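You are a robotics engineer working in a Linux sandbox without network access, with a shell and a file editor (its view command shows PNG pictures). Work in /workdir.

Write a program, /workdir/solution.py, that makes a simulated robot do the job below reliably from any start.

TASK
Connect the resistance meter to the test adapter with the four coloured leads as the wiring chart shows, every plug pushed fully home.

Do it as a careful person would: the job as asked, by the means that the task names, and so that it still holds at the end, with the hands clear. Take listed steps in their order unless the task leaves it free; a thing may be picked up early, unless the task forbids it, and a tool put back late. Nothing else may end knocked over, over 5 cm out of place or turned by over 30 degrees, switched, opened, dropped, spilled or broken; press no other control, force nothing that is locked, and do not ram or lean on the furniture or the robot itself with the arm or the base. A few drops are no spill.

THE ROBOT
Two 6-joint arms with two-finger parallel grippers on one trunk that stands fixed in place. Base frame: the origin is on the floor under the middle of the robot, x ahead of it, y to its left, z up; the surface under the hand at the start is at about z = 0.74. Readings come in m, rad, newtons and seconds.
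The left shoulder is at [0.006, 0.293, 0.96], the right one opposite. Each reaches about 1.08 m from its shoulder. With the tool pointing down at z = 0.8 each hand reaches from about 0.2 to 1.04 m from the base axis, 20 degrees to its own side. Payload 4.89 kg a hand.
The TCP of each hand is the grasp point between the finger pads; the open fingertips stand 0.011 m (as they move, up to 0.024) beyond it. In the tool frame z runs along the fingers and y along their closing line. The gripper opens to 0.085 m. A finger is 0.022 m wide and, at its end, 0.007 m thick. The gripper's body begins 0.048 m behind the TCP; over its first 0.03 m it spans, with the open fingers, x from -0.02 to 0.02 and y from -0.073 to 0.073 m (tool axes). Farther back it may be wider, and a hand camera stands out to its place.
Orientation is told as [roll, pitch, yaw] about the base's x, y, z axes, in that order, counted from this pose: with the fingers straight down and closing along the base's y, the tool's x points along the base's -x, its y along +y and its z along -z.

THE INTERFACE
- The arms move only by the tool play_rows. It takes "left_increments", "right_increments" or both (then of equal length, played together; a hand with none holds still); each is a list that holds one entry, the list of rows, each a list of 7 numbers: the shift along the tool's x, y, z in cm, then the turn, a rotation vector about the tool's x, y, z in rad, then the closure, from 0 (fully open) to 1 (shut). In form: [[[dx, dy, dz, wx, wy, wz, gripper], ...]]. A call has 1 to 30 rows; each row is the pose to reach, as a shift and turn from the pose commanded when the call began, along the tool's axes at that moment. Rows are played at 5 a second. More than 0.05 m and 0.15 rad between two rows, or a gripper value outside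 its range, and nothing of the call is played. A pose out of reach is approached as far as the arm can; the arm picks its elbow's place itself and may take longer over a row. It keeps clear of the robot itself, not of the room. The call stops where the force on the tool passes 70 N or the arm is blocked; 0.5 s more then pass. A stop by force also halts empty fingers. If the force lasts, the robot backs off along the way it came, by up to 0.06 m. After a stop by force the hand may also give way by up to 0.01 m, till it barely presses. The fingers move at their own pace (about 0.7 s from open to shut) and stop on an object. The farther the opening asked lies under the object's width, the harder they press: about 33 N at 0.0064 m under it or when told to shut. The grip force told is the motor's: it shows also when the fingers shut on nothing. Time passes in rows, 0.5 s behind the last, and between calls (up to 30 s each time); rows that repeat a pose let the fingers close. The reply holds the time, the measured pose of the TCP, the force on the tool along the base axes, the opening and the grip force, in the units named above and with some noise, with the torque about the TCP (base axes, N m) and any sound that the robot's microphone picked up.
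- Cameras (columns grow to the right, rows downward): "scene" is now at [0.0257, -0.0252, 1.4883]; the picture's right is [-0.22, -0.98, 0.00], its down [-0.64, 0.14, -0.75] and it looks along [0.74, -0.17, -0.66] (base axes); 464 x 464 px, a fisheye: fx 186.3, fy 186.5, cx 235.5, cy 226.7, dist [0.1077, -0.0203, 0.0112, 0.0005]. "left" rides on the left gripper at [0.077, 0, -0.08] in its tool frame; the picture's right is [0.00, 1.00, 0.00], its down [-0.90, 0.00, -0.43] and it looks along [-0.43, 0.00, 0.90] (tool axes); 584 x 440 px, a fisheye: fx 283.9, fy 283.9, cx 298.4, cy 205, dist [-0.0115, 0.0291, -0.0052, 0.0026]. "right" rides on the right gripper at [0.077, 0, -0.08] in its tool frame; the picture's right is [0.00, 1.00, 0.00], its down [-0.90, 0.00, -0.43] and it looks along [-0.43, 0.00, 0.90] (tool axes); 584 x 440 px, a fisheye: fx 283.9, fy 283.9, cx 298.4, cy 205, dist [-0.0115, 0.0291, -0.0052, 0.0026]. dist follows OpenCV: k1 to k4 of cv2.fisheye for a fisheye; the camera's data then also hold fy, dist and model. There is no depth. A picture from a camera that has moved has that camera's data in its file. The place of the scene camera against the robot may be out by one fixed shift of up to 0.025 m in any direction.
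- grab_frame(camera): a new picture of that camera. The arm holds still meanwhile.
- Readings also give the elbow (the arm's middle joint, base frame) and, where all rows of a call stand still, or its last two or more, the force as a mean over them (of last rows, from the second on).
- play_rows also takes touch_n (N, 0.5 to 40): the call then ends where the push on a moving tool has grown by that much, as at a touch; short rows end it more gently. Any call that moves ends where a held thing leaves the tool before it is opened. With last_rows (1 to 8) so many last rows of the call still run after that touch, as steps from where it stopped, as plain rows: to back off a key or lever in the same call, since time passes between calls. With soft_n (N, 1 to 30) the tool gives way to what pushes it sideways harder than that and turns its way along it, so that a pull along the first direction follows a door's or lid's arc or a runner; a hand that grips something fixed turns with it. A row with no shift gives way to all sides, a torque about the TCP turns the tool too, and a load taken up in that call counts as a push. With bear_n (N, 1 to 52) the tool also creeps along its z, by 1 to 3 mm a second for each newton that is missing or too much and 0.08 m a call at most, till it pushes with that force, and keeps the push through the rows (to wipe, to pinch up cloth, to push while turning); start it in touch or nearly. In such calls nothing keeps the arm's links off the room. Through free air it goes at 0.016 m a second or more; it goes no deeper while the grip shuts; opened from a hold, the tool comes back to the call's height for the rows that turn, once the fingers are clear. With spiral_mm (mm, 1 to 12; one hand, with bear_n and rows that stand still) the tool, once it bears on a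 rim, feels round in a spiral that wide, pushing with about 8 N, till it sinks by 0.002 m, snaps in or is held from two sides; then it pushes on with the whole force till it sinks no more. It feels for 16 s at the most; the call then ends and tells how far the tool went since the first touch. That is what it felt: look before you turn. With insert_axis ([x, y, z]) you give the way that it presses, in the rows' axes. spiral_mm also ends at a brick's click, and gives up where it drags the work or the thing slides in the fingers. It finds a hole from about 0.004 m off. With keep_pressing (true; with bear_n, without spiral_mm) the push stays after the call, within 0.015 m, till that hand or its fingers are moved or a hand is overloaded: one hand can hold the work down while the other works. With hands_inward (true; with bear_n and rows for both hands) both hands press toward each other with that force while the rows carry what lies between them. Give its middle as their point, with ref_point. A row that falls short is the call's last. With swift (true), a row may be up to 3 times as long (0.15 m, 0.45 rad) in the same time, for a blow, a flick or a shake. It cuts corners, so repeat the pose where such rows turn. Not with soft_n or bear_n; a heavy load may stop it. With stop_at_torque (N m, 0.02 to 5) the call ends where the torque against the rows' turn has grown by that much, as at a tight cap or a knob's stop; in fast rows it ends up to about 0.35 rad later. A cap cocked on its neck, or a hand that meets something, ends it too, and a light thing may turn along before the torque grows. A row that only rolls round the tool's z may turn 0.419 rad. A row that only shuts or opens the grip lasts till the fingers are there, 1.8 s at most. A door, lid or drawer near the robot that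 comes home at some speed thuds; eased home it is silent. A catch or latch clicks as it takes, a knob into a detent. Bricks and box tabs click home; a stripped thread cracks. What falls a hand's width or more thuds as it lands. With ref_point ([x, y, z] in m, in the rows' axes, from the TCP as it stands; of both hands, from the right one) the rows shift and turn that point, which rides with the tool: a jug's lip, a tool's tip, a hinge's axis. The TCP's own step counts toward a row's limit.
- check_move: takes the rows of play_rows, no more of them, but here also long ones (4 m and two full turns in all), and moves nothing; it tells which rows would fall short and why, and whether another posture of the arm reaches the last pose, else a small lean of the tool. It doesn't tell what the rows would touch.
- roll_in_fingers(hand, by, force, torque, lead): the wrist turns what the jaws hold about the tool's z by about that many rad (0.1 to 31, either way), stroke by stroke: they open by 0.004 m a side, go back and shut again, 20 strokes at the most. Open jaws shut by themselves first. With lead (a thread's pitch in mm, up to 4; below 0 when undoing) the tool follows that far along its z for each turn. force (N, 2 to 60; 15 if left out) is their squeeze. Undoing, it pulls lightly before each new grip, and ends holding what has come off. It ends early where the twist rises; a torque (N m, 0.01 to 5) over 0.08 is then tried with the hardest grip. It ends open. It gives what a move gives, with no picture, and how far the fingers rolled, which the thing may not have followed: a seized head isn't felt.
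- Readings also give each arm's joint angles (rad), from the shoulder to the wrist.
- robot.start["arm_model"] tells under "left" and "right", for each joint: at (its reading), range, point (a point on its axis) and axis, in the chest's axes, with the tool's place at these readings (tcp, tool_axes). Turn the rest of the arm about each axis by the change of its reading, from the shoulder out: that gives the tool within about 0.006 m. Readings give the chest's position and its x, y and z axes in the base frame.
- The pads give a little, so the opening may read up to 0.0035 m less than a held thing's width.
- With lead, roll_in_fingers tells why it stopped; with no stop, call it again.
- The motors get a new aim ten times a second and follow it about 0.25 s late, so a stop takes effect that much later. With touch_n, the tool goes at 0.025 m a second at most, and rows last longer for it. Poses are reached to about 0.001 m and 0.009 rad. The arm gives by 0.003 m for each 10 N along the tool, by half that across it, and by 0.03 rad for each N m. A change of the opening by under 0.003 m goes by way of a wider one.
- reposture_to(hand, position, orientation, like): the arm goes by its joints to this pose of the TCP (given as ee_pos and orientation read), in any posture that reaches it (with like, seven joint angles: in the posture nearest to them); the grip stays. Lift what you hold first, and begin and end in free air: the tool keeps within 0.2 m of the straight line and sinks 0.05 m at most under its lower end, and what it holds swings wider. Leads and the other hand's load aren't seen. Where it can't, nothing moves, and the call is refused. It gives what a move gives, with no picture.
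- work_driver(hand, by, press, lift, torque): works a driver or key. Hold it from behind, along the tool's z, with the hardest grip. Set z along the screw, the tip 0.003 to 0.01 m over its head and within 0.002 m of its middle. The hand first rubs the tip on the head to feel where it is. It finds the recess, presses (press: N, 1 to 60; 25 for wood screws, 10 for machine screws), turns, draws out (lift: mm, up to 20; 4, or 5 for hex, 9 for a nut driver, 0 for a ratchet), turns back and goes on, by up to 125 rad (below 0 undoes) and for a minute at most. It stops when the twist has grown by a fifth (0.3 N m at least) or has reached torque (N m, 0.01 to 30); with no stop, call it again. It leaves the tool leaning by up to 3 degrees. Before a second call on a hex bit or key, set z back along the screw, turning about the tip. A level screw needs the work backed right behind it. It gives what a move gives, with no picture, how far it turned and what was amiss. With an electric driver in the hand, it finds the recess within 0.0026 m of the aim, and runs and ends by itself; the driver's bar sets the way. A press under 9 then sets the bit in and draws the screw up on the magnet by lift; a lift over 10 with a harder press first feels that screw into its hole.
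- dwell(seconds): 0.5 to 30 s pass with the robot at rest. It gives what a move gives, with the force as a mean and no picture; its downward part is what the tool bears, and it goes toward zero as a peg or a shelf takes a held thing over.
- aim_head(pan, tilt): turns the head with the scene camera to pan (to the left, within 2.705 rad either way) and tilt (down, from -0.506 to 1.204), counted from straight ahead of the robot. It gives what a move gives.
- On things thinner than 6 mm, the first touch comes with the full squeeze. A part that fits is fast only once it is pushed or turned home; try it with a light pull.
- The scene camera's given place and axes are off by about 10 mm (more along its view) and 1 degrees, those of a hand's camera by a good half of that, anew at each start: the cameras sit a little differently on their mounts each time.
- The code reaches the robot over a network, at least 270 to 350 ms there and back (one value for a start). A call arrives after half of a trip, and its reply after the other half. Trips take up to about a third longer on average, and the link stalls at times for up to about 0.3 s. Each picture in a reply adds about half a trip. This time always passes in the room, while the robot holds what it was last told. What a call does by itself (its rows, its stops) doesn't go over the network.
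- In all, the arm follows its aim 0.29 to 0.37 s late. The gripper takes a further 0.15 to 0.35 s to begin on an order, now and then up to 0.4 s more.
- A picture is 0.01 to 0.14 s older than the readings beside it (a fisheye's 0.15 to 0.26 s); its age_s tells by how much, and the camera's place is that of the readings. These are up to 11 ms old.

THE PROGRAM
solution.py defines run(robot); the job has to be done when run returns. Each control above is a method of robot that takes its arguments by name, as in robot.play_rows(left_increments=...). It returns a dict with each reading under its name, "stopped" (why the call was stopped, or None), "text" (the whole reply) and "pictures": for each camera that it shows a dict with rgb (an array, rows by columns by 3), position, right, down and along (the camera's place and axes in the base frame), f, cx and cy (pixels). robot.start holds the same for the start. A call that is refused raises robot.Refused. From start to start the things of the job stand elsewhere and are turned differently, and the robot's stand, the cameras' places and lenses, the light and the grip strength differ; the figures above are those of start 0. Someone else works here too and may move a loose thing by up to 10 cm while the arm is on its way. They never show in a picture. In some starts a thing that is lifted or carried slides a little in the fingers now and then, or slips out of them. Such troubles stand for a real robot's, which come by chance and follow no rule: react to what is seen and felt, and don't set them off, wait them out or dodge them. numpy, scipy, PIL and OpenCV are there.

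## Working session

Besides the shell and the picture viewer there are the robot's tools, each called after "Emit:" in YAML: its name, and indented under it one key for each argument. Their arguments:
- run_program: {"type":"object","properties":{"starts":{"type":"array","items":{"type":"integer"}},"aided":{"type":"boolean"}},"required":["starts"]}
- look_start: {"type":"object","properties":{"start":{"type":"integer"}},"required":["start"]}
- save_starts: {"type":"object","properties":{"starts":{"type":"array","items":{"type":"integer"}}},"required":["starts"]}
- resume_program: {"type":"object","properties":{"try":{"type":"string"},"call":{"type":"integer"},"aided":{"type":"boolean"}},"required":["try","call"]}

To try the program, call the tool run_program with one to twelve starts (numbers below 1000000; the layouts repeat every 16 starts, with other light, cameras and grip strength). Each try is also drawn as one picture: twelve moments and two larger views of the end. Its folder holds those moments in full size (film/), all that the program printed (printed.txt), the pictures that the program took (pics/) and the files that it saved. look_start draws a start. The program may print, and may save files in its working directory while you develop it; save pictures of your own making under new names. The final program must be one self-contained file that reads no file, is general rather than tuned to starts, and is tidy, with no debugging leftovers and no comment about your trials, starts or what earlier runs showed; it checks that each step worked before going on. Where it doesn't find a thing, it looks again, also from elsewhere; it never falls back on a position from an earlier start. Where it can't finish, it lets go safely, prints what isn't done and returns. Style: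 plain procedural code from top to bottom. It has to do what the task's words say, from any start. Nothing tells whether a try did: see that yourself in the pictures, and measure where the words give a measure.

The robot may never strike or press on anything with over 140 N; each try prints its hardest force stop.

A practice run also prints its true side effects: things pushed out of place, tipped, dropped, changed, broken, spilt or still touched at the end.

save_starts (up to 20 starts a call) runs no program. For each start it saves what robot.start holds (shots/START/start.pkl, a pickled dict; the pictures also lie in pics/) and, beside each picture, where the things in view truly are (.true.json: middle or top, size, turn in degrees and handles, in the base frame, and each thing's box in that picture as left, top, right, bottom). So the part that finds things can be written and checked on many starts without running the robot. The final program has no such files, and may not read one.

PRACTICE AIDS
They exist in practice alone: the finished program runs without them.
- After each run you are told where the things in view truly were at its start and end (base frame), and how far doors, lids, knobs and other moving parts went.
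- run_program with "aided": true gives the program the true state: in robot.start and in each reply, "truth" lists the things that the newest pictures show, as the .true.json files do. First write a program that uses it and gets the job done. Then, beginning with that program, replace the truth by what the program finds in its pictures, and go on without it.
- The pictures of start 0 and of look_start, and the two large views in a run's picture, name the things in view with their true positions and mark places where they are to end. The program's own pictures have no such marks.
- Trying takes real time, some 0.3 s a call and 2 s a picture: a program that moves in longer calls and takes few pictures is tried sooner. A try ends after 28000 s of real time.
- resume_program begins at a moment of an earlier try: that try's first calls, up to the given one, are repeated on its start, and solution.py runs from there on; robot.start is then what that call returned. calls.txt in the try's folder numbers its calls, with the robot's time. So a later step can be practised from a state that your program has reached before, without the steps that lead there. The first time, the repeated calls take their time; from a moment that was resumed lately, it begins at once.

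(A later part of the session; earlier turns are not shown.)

```bash
cd /workdir && ls && wc -l src/* && cat build.sh && cat dev/lib.py && cat dev/appendix.py
```

```text
__pycache__
build.sh
dev
pics
runs
shots
solution.py
src
start0
tmp
  134 src/10_head.py
   42 src/20_colour.py
  102 src/30_sockets.py
   37 src/35_chart.py
  162 src/40_plugs.py
  243 src/50_motion.py
  172 src/60_survey.py
  332 src/70_handling.py
  114 src/80_job.py
 1338 total
#!/bin/bash
cd /workdir; cat src/*.py > solution.py; [ "$1" = final ] || cat dev/appendix.py $2 >> solution.py; python3 -m py_compile solution.py && wc -l solution.py
import glob,pickle,json,os,sys,time
def load_src():
    g={}
    exec(compile(''.join(open(f).read() for f in sorted(glob.glob('/workdir/src/*.py'))),'sol','exec'),g); return g
globals().update(load_src())
def L(path): return pickle.load(open(path,'rb'))
def loadpic(png):
    d=json.load(open(png[:-4]+'.json')); d['rgb']=cv2.imread(png)[:,:,::-1].copy(); return d
def full(v,grey=None):
    v.clear=clear_of_hand(v); v.maps=colour_maps(v,bench_grey(v) if grey is None else grey); return v
def load_views(run):
    out={}
    for d in L(run+'/views.pkl'):
        pic=dict(d['pic']); pic['rgb']=cv2.imdecode(pic['png'],1)[:,:,::-1].copy()
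        v=full(make_view(pic,d['mount']),d['grey']); v.d=d; v.grey=d['grey']; out[d['n']]=v
    return out
def job_of(v):
    d=v.d; job=SimpleNamespace(seated=dict(d['seated']),loose=[],sockets=None,boxes=[],table=0.74)
    if d['sockets'] is not None:
        set_sockets(job,d['sockets']); job.chart_x=d['chart_x']
    return job
def true_plugs(v,colour=None):
    out=[]
    for t in v.d['truth'] or []:
        if t['name'].endswith(' plug') and (colour is None or t['name'].startswith(colour)):
            ax=lying_axes(np.radians(t['yaw']-90)); p=make_plug(t['name'].split()[0],np.array(t['centre'])-ax[:,0]*0.0045,ax); p.tilt=t['tilt']; p.raw=t
            out.append(p)
    return out

# ================= development logging =================
import pickle as _pk, time as _tm, traceback as _tb
_log=open('log.txt','w'); _st={'n':0,'truth':None,'job':None,'views':[]}
np.set_printoptions(precision=1,suppress=True,linewidth=220)
def _p(*a):
    t=_st['job'].reading['t'] if _st['job'] is not None else 0
    print(f'[{t:6.1f} v{_st["n"]}]',*a,file=_log,flush=True)
def _f(x):
    if isinstance(x,SimpleNamespace) and hasattr(x,'colour'): return f'<{x.colour} {x.centre*1000} a{np.round(x.axes[:,0]*100)} m{x.misfit:.2f}>'
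    if isinstance(x,SimpleNamespace): return '.'
    if isinstance(x,np.ndarray): return str(x*1000) if x.size<=6 else (f'rpy{np.degrees(Rotation.from_matrix(x@TOOL_DOWN).as_euler("xyz"))}' if x.shape==(3,3) else 'arr')
    if isinstance(x,(tuple,list)): return '('+', '.join(_f(y) for y in x[:6])+')'
    if isinstance(x,float): return f'{x:.4f}'
    return str(x)
def _wrap(name,args=True):
    if name not in globals(): return
    f=globals()[name]
    def g(*a,**k):
        t0=_tm.process_time()
        try: r=f(*a,**k)
        except Trouble as e: _p(name,'TROUBLE',e); raise
        _p(name,_f(a[1:]) if args else '','->',_f(r),f'cpu {_tm.process_time()-t0:.1f}' if _tm.process_time()-t0>3 else ''); return r
    globals()[name]=g
for _n in ('calibrate','read_chart','find_plug','free_spot'): _wrap(_n,False)
for _n in ('measure_plug','pick','lay_down','push_home','bring_over','fetch','plug_in','recover','check_grip','standing_gap','drag_clear','lead_order','sweep','socket_cover','withdraw'): _wrap(_n)
_play=play
def play(job,hand,poses,**o):
    _st['job']=job
    r=_play(job,hand,poses,**o); R=job.reading; now=measured(job,hand)
    _p('   play',hand[0],len(poses),o if 'insert_axis' not in o else 'spiral',_f(poses[-1]),'err',(now[0]-poses[-1][0])*1000,turn_between(poses[-1][1],now[1])*1000,'F',R[hand+'_contact_force'],'gap',R[hand+'_finger_gap'],R['stopped'] or '',[l for l in R['text'].split('\n') if l.startswith(('heard','the right tool','the left tool'))] or '')
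    return r
_take=take_view
class _Spy:
    def __init__(s,r): s.r=r
    def __getattr__(s,k): return getattr(s.r,k)
    def grab_frame(s,**k):
        r=s.r.grab_frame(**k); _st['truth']=r.get('truth'); _st['pic']=r['pictures'][k['camera']]; return r
def take_view(job,hand,*a,**k):
    import sys
    v=_take(job,hand,*a,**k); _st['n']+=1; _st['job']=job
    fr=sys._getframe(1); who=[]
    while fr and len(who)<4:
        if fr.f_code.co_name not in ('g','look','look_down'): who.append(fr.f_code.co_name)
        fr=fr.f_back
    pic=dict(_st['pic']); ok,pic['png']=cv2.imencode('.png',pic.pop('rgb')[:,:,::-1])
    _st['views'].append(dict(n=_st['n'],hand=hand,who=who,pic=pic,truth=_st['truth'],mount=job.mount[hand],grey=job.grey[hand],t=job.reading['t'],
        held=None if job.held[hand] is None else dict(vars(job.held[hand])),sockets=job.sockets,seated=dict(job.seated),table=job.table,chart_x=job.chart_x,gap=gap_of(job,hand)))
    msg=''
    if job.held[hand] is not None and _st['truth']:
        h=job.held[hand]; c=v.tcp+v.tool@(h.centre+h.axes[:,0]*0.0045); a_=v.tool@h.axes[:,0]
        T=[t for t in _st['truth'] if t['name']==h.colour+' plug']
        if T:
            t=min(T,key=lambda t:np.linalg.norm(t['centre']-c))
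            msg=f"HELD true-belief(a,s,n) {(t['centre']-c)@v.tool@h.axes*1000} tilt {t['tilt']} believed {np.degrees(np.arccos(-a_[2])):.0f}"
    _p('   view',hand[0],who[0],'drift',(v.tcp-measured(job,hand)[0])*1000,msg)
    return v
_run=run
def run(robot):
    try: _run(_Spy(robot))
    except Exception: _tb.print_exc(); _p(_tb.format_exc()); print('CRASH')
    job=_st['job']
    try:
        if job.sockets is not None:
            look_down(job,'right',job.sockets.mean(axis=0)+[0.04,0,0],0.33)
            _p('END',job.seated); park(job,'right')
    except Exception as e: _p('end fail',e)
    _pk.dump(_st['views'],open('views.pkl','wb'))
```

```bash
cd /workdir && cat src/10_head.py src/20_colour.py src/30_sockets.py
```

```text
"""Connects a resistance meter to its test adapter with four banana leads, as the wiring chart shows.

The hand cameras are calibrated on the sockets, and the wiring is read from the chart. A plug lies
flat and has to go in upright, so a hand grips it leaning about 45 degrees one way and inserts it
leaning the other way. A plug that can't be gripped so is first laid on a free spot.
"""
from functools import lru_cache
from itertools import combinations, islice, product
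from types import SimpleNamespace

import cv2
import numpy as np
from scipy.optimize import least_squares, minimize
from scipy.spatial.transform import Rotation

COLOURS = ("red", "yellow", "green", "black")
SOCKET_NAMES = ("FORCE HI", "SENSE HI", "SENSE LO", "FORCE LO", "A", "B", "C", "D")
HANDS = ("right", "left")
AHEAD, LEFTWARD, UP = np.eye(3)

# Sizes of the equipment, in metres.
PLUG_WIDTH, PLUG_LENGTH, PIN_LENGTH, SLEEVE_LENGTH = 0.014, 0.034, 0.018, 0.0094
CABLE_LENGTH = 0.46
SOCKET_PITCH, RING_RADIUS = 0.044, 0.0087
BOX_FRONT, BOX_BACK, BOX_HALF_WIDTH = 0.030, 0.110, 0.095
METER_HEIGHT, ADAPTER_HEIGHT = 0.0556, 0.0456
BENCH_FRONT, BENCH_HALF_WIDTH = 0.215, 0.55
CHART_ROW_PITCH = 0.048

# The robot.
TOOL_DOWN = np.diag([-1.0, 1.0, -1.0])
CAMERA_AT = np.array([0.077, 0.0, -0.08])
CAMERA_AXES = np.array([[0.0, 1.0, 0.0], [-0.9031, 0.0, -0.4295], [-0.4295, 0.0, 0.9031]]).T
FULL_GAP, FINGER_HALF_WIDTH = 0.085, 0.011
NOMINAL_TABLE = 0.74

# How plugs are handled: the opening before a grip, the first lift, the leans of the working grip, the push in N.
OPEN_GAP, LIFT, WORKING_LEANS, PUSH = 0.03, 0.05, np.radians([45, 35]), 20.0
HOME_TOLERANCE = 0.0013


class Trouble(Exception):
    """A step didn't work out."""


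# ---------------------------------------------------------------- geometry

def unit(v):
    return np.asarray(v, float) / np.linalg.norm(v)


def heading(angle):
    return np.array([np.cos(angle), np.sin(angle), 0.0])


def turn(rotation_vector):
    return Rotation.from_rotvec(rotation_vector).as_matrix()


def turn_between(first, second):
    """The rotation vector from one orientation to another, in the first one's axes."""
    return Rotation.from_matrix(first.T @ second).as_rotvec()


def tool_axes(roll=0.0, pitch=0.0, yaw=0.0):
    return Rotation.from_euler("xyz", [roll, pitch, yaw]).as_matrix() @ TOOL_DOWN


# ---------------------------------------------------------------- cameras

def make_view(picture, mount):
    """A hand camera's picture with the tool's pose and the camera's pose on the calibrated mount."""
    given = np.column_stack([picture["right"], picture["down"], picture["along"]])
    axes = Rotation.from_matrix(given @ CAMERA_AXES.T).as_matrix()
    view = SimpleNamespace(rgb=np.asarray(picture["rgb"], np.float32), dist=np.asarray(picture["dist"]),
                           focal=np.array([picture["f"], picture["fy"]]),
                           centre=np.array([picture["cx"], picture["cy"]]),
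                           tcp=np.asarray(picture["position"]) - axes @ CAMERA_AT, tool=axes)
    set_mount(view, mount)
    return view


def set_mount(view, mount):
    view.eye = view.tcp + view.tool @ (CAMERA_AT + mount[:3])
    view.axes = view.tool @ turn(mount[3:]) @ CAMERA_AXES


def project(view, points):
    q = (np.asarray(points) - view.eye) @ view.axes
    radius = np.hypot(q[..., 0], q[..., 1])
    angle = np.arctan2(radius, q[..., 2])
    bent = angle * np.polyval([*view.dist[::-1], 1.0], angle ** 2)
    return view.centre + view.focal * q[..., :2] * (bent / np.maximum(radius, 1e-9))[..., None]


def sight_lines(view, pixels):
    xy = (np.asarray(pixels, float) - view.centre) / view.focal
    bent = np.maximum(np.linalg.norm(xy, axis=-1, keepdims=True), 1e-9)
    angle = bent
    for _ in range(12):
        angle = bent / np.polyval([*view.dist[::-1], 1.0], angle ** 2)
    return np.concatenate([xy / bent * np.sin(angle), np.cos(angle)], axis=-1) @ view.axes.T


def on_level(view, pixels, height):
    """Where the pixels' lines of sight meet a level plane."""
    lines = sight_lines(view, pixels)
    return view.eye + lines * ((height - view.eye[2]) / lines[..., 2:])


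def sample(image, pixels):
    """The image's values at the pixels, 0 outside it."""
    pixels = np.asarray(pixels, np.float32)
    grid = pixels if pixels.ndim == 3 else pixels.reshape(1, -1, 2)
    values = cv2.remap(image, grid[..., 0], grid[..., 1], cv2.INTER_LINEAR)
    return values.reshape(pixels.shape[:-1] + image.shape[2:])


def level_grid(centre, half_x, half_y, step):
    """Points of a level rectangle: x grows with the row, y with the column."""
    xs = np.arange(-round(half_x / step), round(half_x / step) + 1) * step
    ys = np.arange(-round(half_y / step), round(half_y / step) + 1) * step
    x, y = np.meshgrid(xs, ys, indexing="ij")
    return np.asarray(centre) + np.stack([x, y, np.zeros_like(x)], axis=-1)


def peaks(score, least, spacing):
    """(row, column) of the local maxima above a least score, the best first."""
    top = cv2.dilate(score, np.ones((spacing, spacing), np.uint8))
    rows, columns = np.nonzero((score >= top) & (score > least))
    order = np.argsort(-score[rows, columns])
    return list(zip(rows[order], columns[order]))


# ---------------------------------------------------------------- colours

def ramp(values, low, high):
    return np.clip((values - low) / (high - low), 0, 1)


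def clear_of_hand(view):
    """1 where the picture shows the room, 0 on and between the fingers and on the lens's rim."""
    height, width = view.rgb.shape[:2]
    row, column = np.mgrid[:height, :width]
    clear = (np.hypot(column - view.centre[0], row - view.centre[1]) < 1.02 * view.focal[0]).astype(np.float32)
    points = np.vstack([hand_points(OPEN_GAP), hand_points(0.0)])
    points = points[(points[:, 2] > -0.08) & (points[:, 0] < 0.04)] * [1, 1.2, 1] + [0.002, 0, 0]
    outline = cv2.convexHull(project(view, placed(points, (view.tcp, view.tool))).astype(np.int32))
    return cv2.fillConvexPoly(clear, outline, 0.0)


def bench_grey(view):
    """The colour of the grey bench, which fills most of the picture."""
    pixels = view.rgb[view.clear > 0]
    level = pixels.sum(axis=1)
    low, high = np.percentile(level, [50, 90])
    return np.median(pixels[(level >= low) & (level <= high)], axis=0)


def colour_maps(view, grey):
    """For each lead colour, how much each pixel has of it, from 0 to 1."""
    rgb = cv2.GaussianBlur(view.rgb, (0, 0), 0.6) / grey.astype(np.float32)
    hue, _, value = cv2.split(cv2.cvtColor(rgb, cv2.COLOR_RGB2HSV))
    vivid = (value - rgb.min(axis=2)) / (value + 0.06)

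    def hued(middle, spread, low, high):
        off = np.abs((hue - middle + 180) % 360 - 180)
        return ramp(off, spread + 6, spread) * ramp(vivid, low, high)

    span = int(0.035 * view.focal[0] / max(view.eye[2] - NOMINAL_TABLE, 0.12)) | 1
    surroundings = np.minimum(cv2.morphologyEx(value, cv2.MORPH_CLOSE, np.ones((span, span), np.uint8)), 1) + 0.001
    black = ramp(value / surroundings, 0.60, 0.38) * ramp(vivid, 0.40, 0.27)
    return {"red": hued(-2, 14, 0.15, 0.55), "yellow": hued(48, 12, 0.18, 0.60),
            "green": hued(135, 28, 0.12, 0.48), "black": black}


# ---------------------------------------------------------------- sockets and calibration

def ring_match(view, grid, step):
    """How well a socket's ring fits at each grid point: toward 1 if bright, toward -1 if dark."""
    half = int(np.ceil((RING_RADIUS + 0.0028) / step))
    radius = np.hypot(*np.mgrid[-half:half + 1, -half:half + 1]) * step
    ring = np.clip((RING_RADIUS - radius) / 0.0016 + 0.5, 0, 1).astype(np.float32)
    used = ((radius > 0.0046) & (radius <= RING_RADIUS + 0.0028)).astype(np.float32)
    ring = (ring - (ring * used).sum() / used.sum()) * used
    green = sample(view.rgb[..., 1], project(view, grid))
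    mean = cv2.filter2D(green, -1, used / used.sum())
    spread = np.maximum(cv2.filter2D(green ** 2, -1, used / used.sum()) - mean ** 2, 0) + 25.0
    return cv2.filter2D(green, -1, ring) / np.sqrt(spread * used.sum() * (ring ** 2).sum())


def best_row(score, grid):
    """The best row of four evenly spaced rings, from left to right, or None."""
    step = grid[1, 0, 0] - grid[0, 0, 0]
    spots = [np.array(spot, float) for spot in peaks(score, 0.6, 9)[:25]]
    near = cv2.dilate(score, np.ones((3, 3), np.uint8))
    best, found = 0.65, None
    for first in spots:
        for second in spots:
            for apart in (1, 2, 3):
                pitch = (second - first) / apart
                if pitch[1] >= 0 or abs(np.linalg.norm(pitch) * step / SOCKET_PITCH - 1) > 0.12:
                    continue
                for before in range(4 - apart):
                    row = first + np.outer(np.arange(4) - before, pitch)
                    fit = sample(near, row[:, ::-1]).mean()
                    if fit > best:
                        best, found = fit, row
    return None if found is None else grid[0, 0] + np.column_stack([found * step, np.zeros(4)])


def find_sockets(view):
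    """Rough places of the meter's four sockets and the adapter's four, or None."""
    rows = []
    for height, sign in ((METER_HEIGHT, -1), (ADAPTER_HEIGHT, 1)):
        middle = on_level(view, view.centre - [0, 60], NOMINAL_TABLE + height)
        grid = level_grid(middle, 0.16, 0.36, 0.001)
        rows.append(best_row(sign * ring_match(view, grid, 0.001), grid))
    if rows[0] is None or rows[1] is None:
        return None
    red, green, _ = sample(view.rgb, project(view, rows[0] + [0.0062, 0, 0])).T
    redness = red / (green + 10)
    if redness[:2].sum() < redness[2:].sum():
        rows[0] = rows[0][::-1]
    return np.vstack(rows)


def ring_pixels(view, sockets, search):
    """{socket: pixel} for the rings that show clearly within the search distance of their places."""
    step, found = 0.0004, {}
    margin = int(0.012 / step) + 1
    for index, socket in enumerate(sockets):
        line = unit(socket - view.eye)
        if line @ view.axes[:, 2] < np.cos(0.85) or line[2] > -0.4:
            continue
        grid = level_grid(socket, search + margin * step, search + margin * step, step)
        score = ring_match(view, grid, step)[margin:-margin, margin:-margin] * (1 if index >= 4 else -1)
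        row, column = np.unravel_index(score.argmax(), score.shape)
        if score[row, column] < 0.88 or min(row, column) == 0 or max(row, column) == len(score) - 1:
            continue
        shift = [(low - high) / (2 * (low + high - 2 * middle)) for low, middle, high in
                 (score[row - 1:row + 2, column], score[row, column - 1:column + 2])]
        found[index] = project(view, grid[row + margin, column + margin] + np.append(shift, 0) * step)
    return found


def row_points(row):
    """The four sockets of a box, from (x, y, z, direction, pitch) of their row."""
    return row[:3] + np.outer(np.arange(4) - 1.5, heading(row[3]) * row[4])


def calibrate(views, sockets, sockets_known):
    """The camera's mount and the sockets' places that fit all views, and the misfit in pixels."""
    mount = np.zeros(6)
    for search in (0.016, 0.004):
        seen = [ring_pixels(view, sockets, search) for view in views]
        if sum(len(rings) >= 2 for rings in seen) < (2 if sockets_known else 4):
            return mount, sockets, np.inf
        rows = [[*four.mean(0), np.arctan2(*(four[3] - four[0])[1::-1]), SOCKET_PITCH]
                for four in (sockets[:4], sockets[4:])]

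        def places(x):
            return sockets if sockets_known else np.vstack([row_points(x[6:11]), row_points(x[11:16])])

        def misfit(x):
            errors = [x[:3] / 0.03, x[3:6] / 0.05]
            for view, rings in zip(views, seen):
                set_mount(view, x[:6])
                errors += [project(view, places(x)[index]) - pixel for index, pixel in rings.items()]
            return np.concatenate(errors)

        start = mount if sockets_known else np.concatenate([mount, *rows])
        fit = least_squares(misfit, start, loss="soft_l1", f_scale=0.4, x_scale="jac")
        errors = misfit(fit.x)[6:]
        mount, sockets = fit.x[:6], places(fit.x)
    return mount, sockets, np.percentile(np.abs(errors), 80)
```

```bash
cd /workdir && cat src/35_chart.py src/40_plugs.py src/50_motion.py
```

```text
# ---------------------------------------------------------------- the chart

def read_chart(view, middle):
    """{colour: (meter socket, adapter socket)} and the chart's x, or None; middle is about its place."""
    step = 0.0012
    across, down = np.meshgrid(np.arange(-0.45, 0.45, step), np.arange(-0.17, 0.17, step))
    wall = middle + np.stack([np.zeros_like(across), -across, -down], axis=-1)
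    pixels = project(view, wall)
    maps = {colour: sample(values * view.clear, pixels) for colour, values in view.maps.items()}
    ends = []
    for colour in COLOURS[:3]:
        thick = cv2.GaussianBlur(maps[colour], (0, 0), 0.004 / step)
        spots = np.argwhere(thick > 0.5)
        if len(spots) < 20 or np.ptp(spots[:, 1]) * step < 0.1:
            return None
        ends.append([spots[np.abs(spots[:, 1] - edge) * step < 0.016].mean(axis=0)
                     for edge in (spots[:, 1].min(), spots[:, 1].max())])
    ends = np.array(ends)
    dark = cv2.GaussianBlur(maps["black"], (0, 0), 0.003 / step)
    columns, pitches = [], []
    for dots in (ends[:, 0], ends[:, 1]):
        order = np.argsort(dots[:, 0])
        fits = []
        for black_row in range(4):
            rows = np.zeros(3, int)
            rows[order] = np.delete(np.arange(4), black_row)
            pitch, top = np.polyfit(rows, dots, 1)
            if np.abs(top + np.outer(rows, pitch) - dots).max() < 0.12 * pitch[0]:
                fits.append((sample(dark, (top + black_row * pitch)[None, ::-1])[0], [*rows, black_row], pitch[0]))
        if not fits or max(fits)[0] < 0.4:
            return None
        columns.append(max(fits)[1])
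        pitches.append(max(fits)[2] * step)
    wiring = {colour: (int(left), 4 + int(right)) for colour, left, right in zip(COLOURS, *columns)}
    return wiring, view.eye[0] + (middle[0] - view.eye[0]) * CHART_ROW_PITCH / np.mean(pitches)


# ---------------------------------------------------------------- plugs in pictures

BODY_CORNERS = np.array([(np.array([PLUG_LENGTH, PLUG_WIDTH, PLUG_WIDTH]) / 2 - bevel) * [a, s, n]
                         for a in (-1, 1) for s in (-1, 1) for n in (-1, 1) for bevel in 0.0021 * (1 - np.eye(3))])
PIN_TIP = np.array([PLUG_LENGTH / 2 + PIN_LENGTH, 0, 0])
STANDING_AXES = np.column_stack([-UP, -LEFTWARD, -AHEAD])
GOOD_FIT = 0.22


def make_plug(colour, centre, axes):
    """A plug by the middle of its body and its axes: toward the pin's tip, sideways, and the third."""
    return SimpleNamespace(colour=colour, centre=np.array(centre, float), axes=axes, misfit=0.0)


def lying_axes(angle):
    return np.column_stack([heading(angle), heading(angle + np.pi / 2), UP])


def depth_inside(view, centre, axes, pixels, cable=0.0):
    """How many pixels each pixel lies inside the outline of a plug's body, its sleeve and a length of cable."""
    corners = project(view, centre + BODY_CORNERS @ axes.T)
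    hull = corners[cv2.convexHull(corners.astype(np.float32), returnPoints=False)[:, 0]]
    edges = np.roll(hull, -1, axis=0) - hull
    inward = edges[:, ::-1] * [-1, 1] / np.maximum(np.linalg.norm(edges, axis=1, keepdims=True), 1e-9)
    body = (pixels @ inward.T - (hull * inward).sum(axis=1)).min(axis=1)
    length = SLEEVE_LENGTH + cable
    root, end = project(view, centre - np.outer([PLUG_LENGTH / 2, PLUG_LENGTH / 2 + length], axes[:, 0]))
    share = np.clip((pixels - root) @ (end - root) / max((end - root) @ (end - root), 1e-9), 0, 1)
    radius = np.interp(share * length, [0, SLEEVE_LENGTH + 0.001, SLEEVE_LENGTH + 0.003], [0.0049, 0.0025, 0.0016])
    scale = view.focal[0] / np.linalg.norm(centre - view.eye)
    return np.maximum(body, radius * scale - np.linalg.norm(pixels - root - np.outer(share, end - root), axis=1))


def silhouette(view, centre, axes, pixels):
    return ramp(depth_inside(view, centre, axes, pixels, 0.015), -1.4, 1.4)


def fit_plug(views, plug, free):
    """The plug moved to fit its colour in the views; free picks from x, y, z and the three turns."""
    for margin in (0.009, 0.004):
        patches = []
        for view in views:
            scale = view.focal[0] / np.linalg.norm(plug.centre - view.eye)
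            half, stride = int(0.045 * scale), 1 + (scale > 1900)
            pixels = np.round(project(view, plug.centre)) + np.mgrid[-half:half:stride, -half:half:stride].reshape(2, -1).T
            pixels = pixels[depth_inside(view, plug.centre, plug.axes, pixels) > -margin * scale]
            shown = sample(view.clear, pixels) > 0.5
            if shown.mean() < 0.85:
                plug = make_plug(plug.colour, plug.centre, plug.axes)
                plug.misfit = np.inf
                return plug
            pixels = pixels[shown]
            area = PLUG_LENGTH * PLUG_WIDTH * (scale / stride) ** 2
            patches.append((view, pixels, sample(view.maps[plug.colour], pixels), area))

        def moved(x):
            change = np.zeros(6)
            change[free] = x
            return plug.centre + change[:3] * 0.001, turn(change[3:] * 0.05) @ plug.axes

        def misfit(x):
            centre, axes = moved(x)
            return np.concatenate([(silhouette(view, centre, axes, pixels) - seen) / np.sqrt(area)
                                   for view, pixels, seen, area in patches])

        fit = least_squares(lambda x: misfit(x - 1), np.ones(len(free)), diff_step=0.02, max_nfev=25, ftol=1e-3)
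        plug = make_plug(plug.colour, *moved(fit.x - 1))
        plug.misfit = 2 * fit.cost / len(views)
    return plug


def spot_plugs(view, colour, height, possible):
    """Plugs of one colour that seem to lie on a level, at places that pass the test."""
    step = 0.001
    grid = level_grid(on_level(view, view.centre - [0, 40], height + 0.009), 0.24, 0.36, step)
    blobs = (sample(view.maps[colour] * view.clear, project(view, grid)) > 0.5).astype(np.uint8)
    blobs = cv2.morphologyEx(blobs, cv2.MORPH_CLOSE, np.ones((3, 3), np.uint8))
    blobs = cv2.morphologyEx(blobs, cv2.MORPH_OPEN, cv2.getStructuringElement(cv2.MORPH_ELLIPSE, (11, 11)))
    count, labels = cv2.connectedComponents(blobs)
    found = []
    for label in range(1, count):
        points = grid[labels == label][:, :2]
        if not 220 < len(points) < 2200:
            continue
        long, short = np.linalg.svd(points - points.mean(axis=0), full_matrices=False)[2]
        angle = np.arctan2(long[1], long[0])
        for shift in [0 * long] if len(points) < 1000 else [0 * long, short * 0.008, -short * 0.008, long * 0.016, -long * 0.016]:
            centre = np.append(points.mean(axis=0) + shift, height + PLUG_WIDTH / 2)
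            if possible(centre):
                fits = [fit_plug([view], make_plug(colour, centre, lying_axes(angle + half)), [0, 1, 5]) for half in (0, np.pi)]
                found.append(min(fits, key=lambda plug: plug.misfit))
    plugs = []
    for plug in sorted(found, key=lambda plug: plug.misfit):
        if plug.misfit < 0.7 and all(np.linalg.norm(plug.centre - other.centre) > 0.012 for other in plugs):
            plugs.append(plug)
    return plugs


def pose_of_plug(views, rough):
    """The pose that fits two views, from a rough one that lies flat; None if no plug fits them."""
    def best_fit(starts, free):
        return min((fit_plug(views, plug, free) for plug in starts), key=lambda plug: plug.misfit)

    both_ways = [rough.axes, turn(np.pi * UP) @ rough.axes]
    flat = best_fit([make_plug(rough.colour, rough.centre, axes) for axes in both_ways], [0, 1, 5])
    starts = [flat]
    if flat.misfit > GOOD_FIT:
        line = (views[0].eye - rough.centre) / (views[0].eye - rough.centre)[2]
        starts += [make_plug(rough.colour, rough.centre + line * rise, axes @ turn([0, pitch, 0]))
                   for axes in both_ways for rise in (0.012, 0.03) for pitch in (0.1, 0.9)]
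    free = best_fit(starts, [0, 1, 2, 3, 4, 5])
    sunk = placed(BODY_CORNERS, (free.centre, free.axes))[:, 2].min() < rough.centre[2] - PLUG_WIDTH / 2 - 0.0025
    best = flat if sunk or flat.misfit < 1.3 * free.misfit + 0.01 else free
    return best if best.misfit < GOOD_FIT + 0.06 else None


def height_above_home(view, socket, colour):
    """How far a plug of this colour stands out of the socket at this place; None if the view doesn't show one."""
    y, z = np.meshgrid(np.arange(-0.012, 0.0121, 0.0005), np.arange(0.02, 0.05, 0.0005))
    pixels = project(view, socket + np.outer(y, LEFTWARD) + np.outer(z, UP))
    seen = sample(view.maps[colour], pixels)
    hidden = np.max([sample(view.maps[other], pixels) for other in COLOURS[:3] if other != colour], axis=0)
    weight = sample(view.clear, pixels) * (1 - hidden)
    rises = np.arange(-0.004, 0.012, 0.00025)
    errors = [weight @ (silhouette(view, socket + UP * (PLUG_LENGTH / 2 + rise), STANDING_AXES, pixels) - seen) ** 2
              for rise in rises]
    return rises[np.argmin(errors)] if weight.mean() > 0.6 and min(errors) < 0.08 * len(pixels) else None


# ---------------------------------------------------------------- cables in pictures

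def cable_lines(values):
    """For each pixel of a millimetre map, how much cable runs on to both sides of it."""
    best = np.zeros_like(values)
    for angle in np.arange(16) * np.pi / 16:
        kernel = np.zeros((29, 29), np.float32)
        for reach in range(6, 15):
            kernel[round(14 + reach * np.sin(angle)), round(14 + reach * np.cos(angle))] += 1 / 9
        best = np.maximum(best, np.minimum(cv2.filter2D(values, -1, kernel), cv2.filter2D(values, -1, np.flip(kernel))))
    return best


def crossings(view, table):
    """(upper colour, lower colour) for each place where two cables cross on the bench."""
    pixels = project(view, level_grid(on_level(view, view.centre - [0, 60], table + 0.003), 0.2, 0.22, 0.001))
    maps = {colour: sample(values * view.clear, pixels) for colour, values in view.maps.items()}
    lines = {colour: cable_lines(values) for colour, values in maps.items()}
    return [sorted(pair, key=lambda colour: -maps[colour][spot] / lines[colour][spot])
            for pair in combinations(COLOURS, 2) for spot in peaks(lines[pair[0]] * lines[pair[1]], 0.12, 15)
            if min(lines[colour][spot] for colour in pair) > 0.24]


def cables_on_sockets(view, sockets):
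    """(socket, colour) for cables that lie close to sockets; black can't be told from the print there."""
    found = []
    for index, socket in enumerate(sockets):
        points = level_grid(socket, 0.022, 0.022, 0.001).reshape(-1, 3)
        pixels = project(view, points[np.linalg.norm(points - socket, axis=1) > RING_RADIUS + 0.004])
        found += [(index, colour) for colour in COLOURS[:3] if sample(view.maps[colour] * view.clear, pixels).sum() > 30]
    return found


# ---------------------------------------------------------------- reach and clearance

def in_reach(job, hand, pose, least_bend=0.22):
    """Whether the arm gets to the pose in its usual posture, clear of its joints' ends."""
    arm = job.arms[hand]
    position, axes = pose
    pan_axis, shoulder_axis = arm.axis[0], arm.axis[1]
    wrist = position - axes[:, 2] * np.linalg.norm(arm.tcp - arm.wrist) - arm.point[0]
    offset = (arm.wrist - arm.point[0]) @ shoulder_axis
    radius = np.hypot(wrist[0], wrist[1])
    if radius < 0.3:
        return False
    pan = np.arctan2(wrist[1], wrist[0]) - np.arcsin(offset / radius)
    across = heading(pan + np.pi / 2)
    link = np.cross(axes[:, 2], across)
    if np.linalg.norm(link) < 0.4:
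        return False
    forearm_end = wrist - offset * across - unit(link) * arm.wrist_link
    span = np.linalg.norm(forearm_end)
    bend = (span ** 2 - arm.upper ** 2 - arm.fore ** 2) / (2 * arm.upper * arm.fore)
    return bend < np.cos(least_bend) and abs(yaw_of(axes) - pan) < 2.7


def describe_arm(start, hand):
    """The arm's dimensions, in the base frame, from the robot's own model of it."""
    model = start["arm_model"][hand]
    point = np.array(model["point"]) + start["chest position"]
    axis = np.array(model["axis"])
    tcp = np.array(model["tcp"]) + start["chest position"]

    def between(first, second):
        return np.linalg.norm(np.cross(point[second] - point[first], axis[1]))

    wrist = point[5] + axis[5] * ((point[6] - point[5]) @ axis[5])
    return SimpleNamespace(point=point, axis=axis, tcp=tcp, wrist=wrist, upper=between(1, 3), fore=between(3, 4),
                           wrist_link=np.linalg.norm(wrist - point[5]))


def yaw_of(axes):
    return np.arctan2(-axes[0, 1], axes[1, 1])


def finger_reach(gap):
    """How far the fingertips stand beyond the TCP: they swing forward as they close."""
    return 0.011 + np.sqrt(0.0575 ** 2 - (0.037 - (FULL_GAP - gap) / 2) ** 2) - 0.044


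@lru_cache
def hand_points(gap):
    """Points on the outside of the fingers, the gripper's body and its camera, in tool axes."""
    tip, inner = finger_reach(gap), gap / 2
    sections = np.array([[tip, inner, inner + 0.007, 0.011], [tip - 0.034, inner, inner + 0.015, 0.013],
                         [tip - 0.051, inner, inner + 0.031, 0.02], [-0.07, 0, 0.071, 0.02],
                         [-0.085, 0, 0.06, 0.038], [-0.14, 0, 0.042, 0.042], [-0.24, 0, 0.06, 0.06]])
    points = []
    for first, second in zip(sections, sections[1:]):
        for z, near, far, half in np.linspace(first, second, 6):
            points += [[x, side * y, z] for x in np.linspace(-half, half, 5)
                       for y in np.linspace(near, far, 4) for side in (-1, 1)]
    points += [CAMERA_AT + [x, y, z] for x in (-0.025, 0, 0.025) for y in (-0.025, 0, 0.025) for z in (-0.04, -0.015, 0.012)]
    return np.array(points)


def placed(points, pose):
    return pose[0] + points @ pose[1].T


def block_distance(points, block):
    centre, axes, half = block
    beyond = np.abs((points - centre) @ axes) - half
    return np.linalg.norm(np.maximum(beyond, 0), axis=-1) + np.minimum(beyond.max(axis=-1), 0)


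def clearance(points, blocks):
    return min((block_distance(points, block).min() for block in blocks), default=np.inf)


def box_block(four, height):
    """The box under a row of four sockets."""
    side = unit(four[0] - four[3]) * np.sign(four[0, 1] - four[3, 1])
    back = np.cross(side, UP)
    centre = four.mean(axis=0) + back * (BOX_BACK - BOX_FRONT) / 2 - UP * height / 2
    return centre, np.column_stack([back, side, UP]), np.array([(BOX_BACK + BOX_FRONT) / 2, BOX_HALF_WIDTH, height / 2])


def plug_block(plug):
    return plug.centre + plug.axes[:, 0] * 0.004, plug.axes, np.array([0.031, PLUG_WIDTH / 2, PLUG_WIDTH / 2])


def fixed_blocks(job):
    """The boxes, the part on the adapter, the chart and the plugs that stand in their sockets."""
    if job.sockets is None:
        return []
    centre, axes, half = job.boxes[1]
    blocks = job.boxes + [(centre + axes @ [0.045, 0, half[2]], axes, np.array([0.022, 0.028, 0.036])),
                          (np.array([job.chart_x + 0.05, centre[1], job.table]), np.eye(3), np.array([0.13, 0.6, 0.45]))]
    return blocks + [(job.sockets[socket], np.eye(3), np.array([0.008, 0.008, 0.06])) for socket in job.seated]


def support_under(job, point):
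    """The height of the bench or box under a point."""
    for centre, axes, half in job.boxes:
        if (np.abs((point - centre) @ axes) < half)[:2].all():
            return centre[2] + half[2]
    return job.table


# ---------------------------------------------------------------- moving

def measured(job, hand):
    return np.array(job.reading[hand + "_ee_pos"], float), tool_axes(*job.reading[hand + "_orientation"])


def gap_of(job, hand):
    return job.reading[hand + "_finger_gap"]


def shifted(pose, shift):
    return pose[0] + shift, pose[1]


def poses_between(first, last, step):
    """Evenly spaced poses up to the last one; the wrist never turns through its back position."""
    yaws = yaw_of(first[1]), yaw_of(last[1])
    leans = [turn(-yaw * UP) @ pose[1] for yaw, pose in zip(yaws, (first, last))]
    lean = turn_between(*leans)
    angle = np.linalg.norm((yaws[1] - yaws[0]) * UP + leans[0] @ lean) + 0.15 * np.linalg.norm(lean)
    count = int(np.ceil(max(np.linalg.norm(last[0] - first[0]) / step, angle / 0.135, 1)))
    return [(first[0] + (last[0] - first[0]) * share,
             turn((yaws[0] + (yaws[1] - yaws[0]) * share) * UP) @ leans[0] @ turn(lean * share))
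            for share in np.arange(1, count + 1) / count]


def play(job, hand, poses, **options):
    """One call through these poses. Returns why it stopped, or None."""
    position, axes = job.aim[hand]
    closure = float(1 - job.gap[hand] / FULL_GAP)
    rows = [[*map(float, (pose[0] - position) @ axes * 100), *map(float, turn_between(axes, pose[1])), closure]
            for pose in poses]
    job.reading = job.robot.play_rows(**{hand + "_increments": [rows]}, **options)
    now = measured(job, hand)
    astray = np.linalg.norm(now[0] - poses[-1][0]) > 0.008 or np.linalg.norm(turn_between(now[1], poses[-1][1])) > 0.04
    job.aim[hand] = now if job.reading["stopped"] or astray or "bear_n" in options else poses[-1]
    return job.reading["stopped"] or ("it fell short" if astray and "bear_n" not in options else None)


def move(job, hand, waypoints, step=0.045, rest=0):
    """Through the waypoints in free air, then still for so many rows."""
    poses = [job.aim[hand]]
    for waypoint in waypoints:
        poses += poses_between(poses[-1], waypoint, step)
    poses = poses[1:] + poses[-1:] * rest
    while poses:
        start = job.aim[hand][1]
        count = next((k for k, pose in enumerate(poses[:30]) if np.linalg.norm(turn_between(start, pose[1])) > 2.4), 30)
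        stopped = play(job, hand, poses[:count])
        if stopped:
            raise Trouble(f"the {hand} hand stopped on its way: {stopped}")
        poses = poses[count:]


def set_gap(job, hand, gap):
    job.gap[hand] = gap
    play(job, hand, [job.aim[hand]] * 2)


def overhead(job, hand, pose):
    """An upright pose above the given one and above all that stands on the bench."""
    position = np.array([pose[0][0], pose[0][1], max(pose[0][2], job.table + 0.21)])
    axes = tool_axes(yaw=yaw_of(pose[1]))
    for _ in range(20):
        if in_reach(job, hand, (position, axes)):
            break
        position = position - 0.015 * unit((position - job.arms[hand].point[0]) * [1, 1, 0])
    return position, axes


def route(job, hand, goal):
    """Waypoints to the goal: straight if that is clear, else over the top."""
    start = job.aim[hand]
    blocks, points = fixed_blocks(job), hand_points(job.gap[hand])[::3]
    rise, descent = overhead(job, hand, start), overhead(job, hand, goal)
    room = min(0.025, *(0.8 * clearance(placed(points, pose), blocks) for pose in (start, goal)))
    for waypoints in ([goal], [descent, goal], [rise, goal]):
        poses = [pose for leg in zip([start] + waypoints, waypoints) for pose in poses_between(*leg, 0.02)]
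        if all(in_reach(job, hand, pose, 0.1) and clearance(placed(points, pose), blocks) > room for pose in poses):
            return waypoints
    return [rise, descent, goal]


def park(job, hand):
    """Takes the hand up and out of the other one's way."""
    base = job.arms[hand].point[0]
    goal = np.array([base[0] + 0.5, base[1] * (1.1 if hand == "left" else 1.7), job.table + 0.28]), TOOL_DOWN
    if np.linalg.norm(job.aim[hand][0] - goal[0]) > 0.02:
        move(job, hand, route(job, hand, goal))


def other_hand(hand):
    return HANDS[1 - HANDS.index(hand)]


def travel(job, hand, goal, rest=0):
    park(job, other_hand(hand))
    move(job, hand, route(job, hand, goal), rest=rest)


# ---------------------------------------------------------------- looking

def take_view(job, hand, of_bench=True):
    view = make_view(job.robot.grab_frame(camera=hand)["pictures"][hand], job.mount[hand])
    view.clear = clear_of_hand(view)
    if of_bench:
        job.grey[hand] = bench_grey(view)
    view.maps = colour_maps(view, job.grey[hand])
    return view


def viewing_pose(target, axes, distance):
    """The tool's pose that has the target well ahead of the fingers in the picture."""
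    line = np.array([-np.sin(0.2), 0, np.cos(0.2)])
    return target - axes @ (distance * line + CAMERA_AT), axes


def look(job, hand, target, distance, leans, keep_in_sight=(), of_bench=True):
    """A view of the target from the first of the (roll, pitch, yaw) that is in reach and unhindered."""
    blocks = fixed_blocks(job)
    for lean in leans:
        pose = viewing_pose(target, tool_axes(*lean), distance)
        eye = placed(CAMERA_AT, pose)
        if (in_reach(job, hand, pose) and clearance(placed(hand_points(job.gap[hand]), pose), blocks) > 0.02
                and all(clearance(np.linspace(point, eye, 40), blocks) > 0 for point in keep_in_sight)):
            travel(job, hand, pose, rest=1)
            return take_view(job, hand, of_bench)
    return None


def look_down(job, hand, target, distance=0.33):
    toward = target - job.arms[hand].point[0]
    yaw = np.arctan2(toward[1], toward[0])
    return look(job, hand, target, distance, [(0, 0.1, 0), (0, -0.05, 0), (0, -0.05, yaw), (0, -0.25, yaw), (0, -0.5, yaw)])
```

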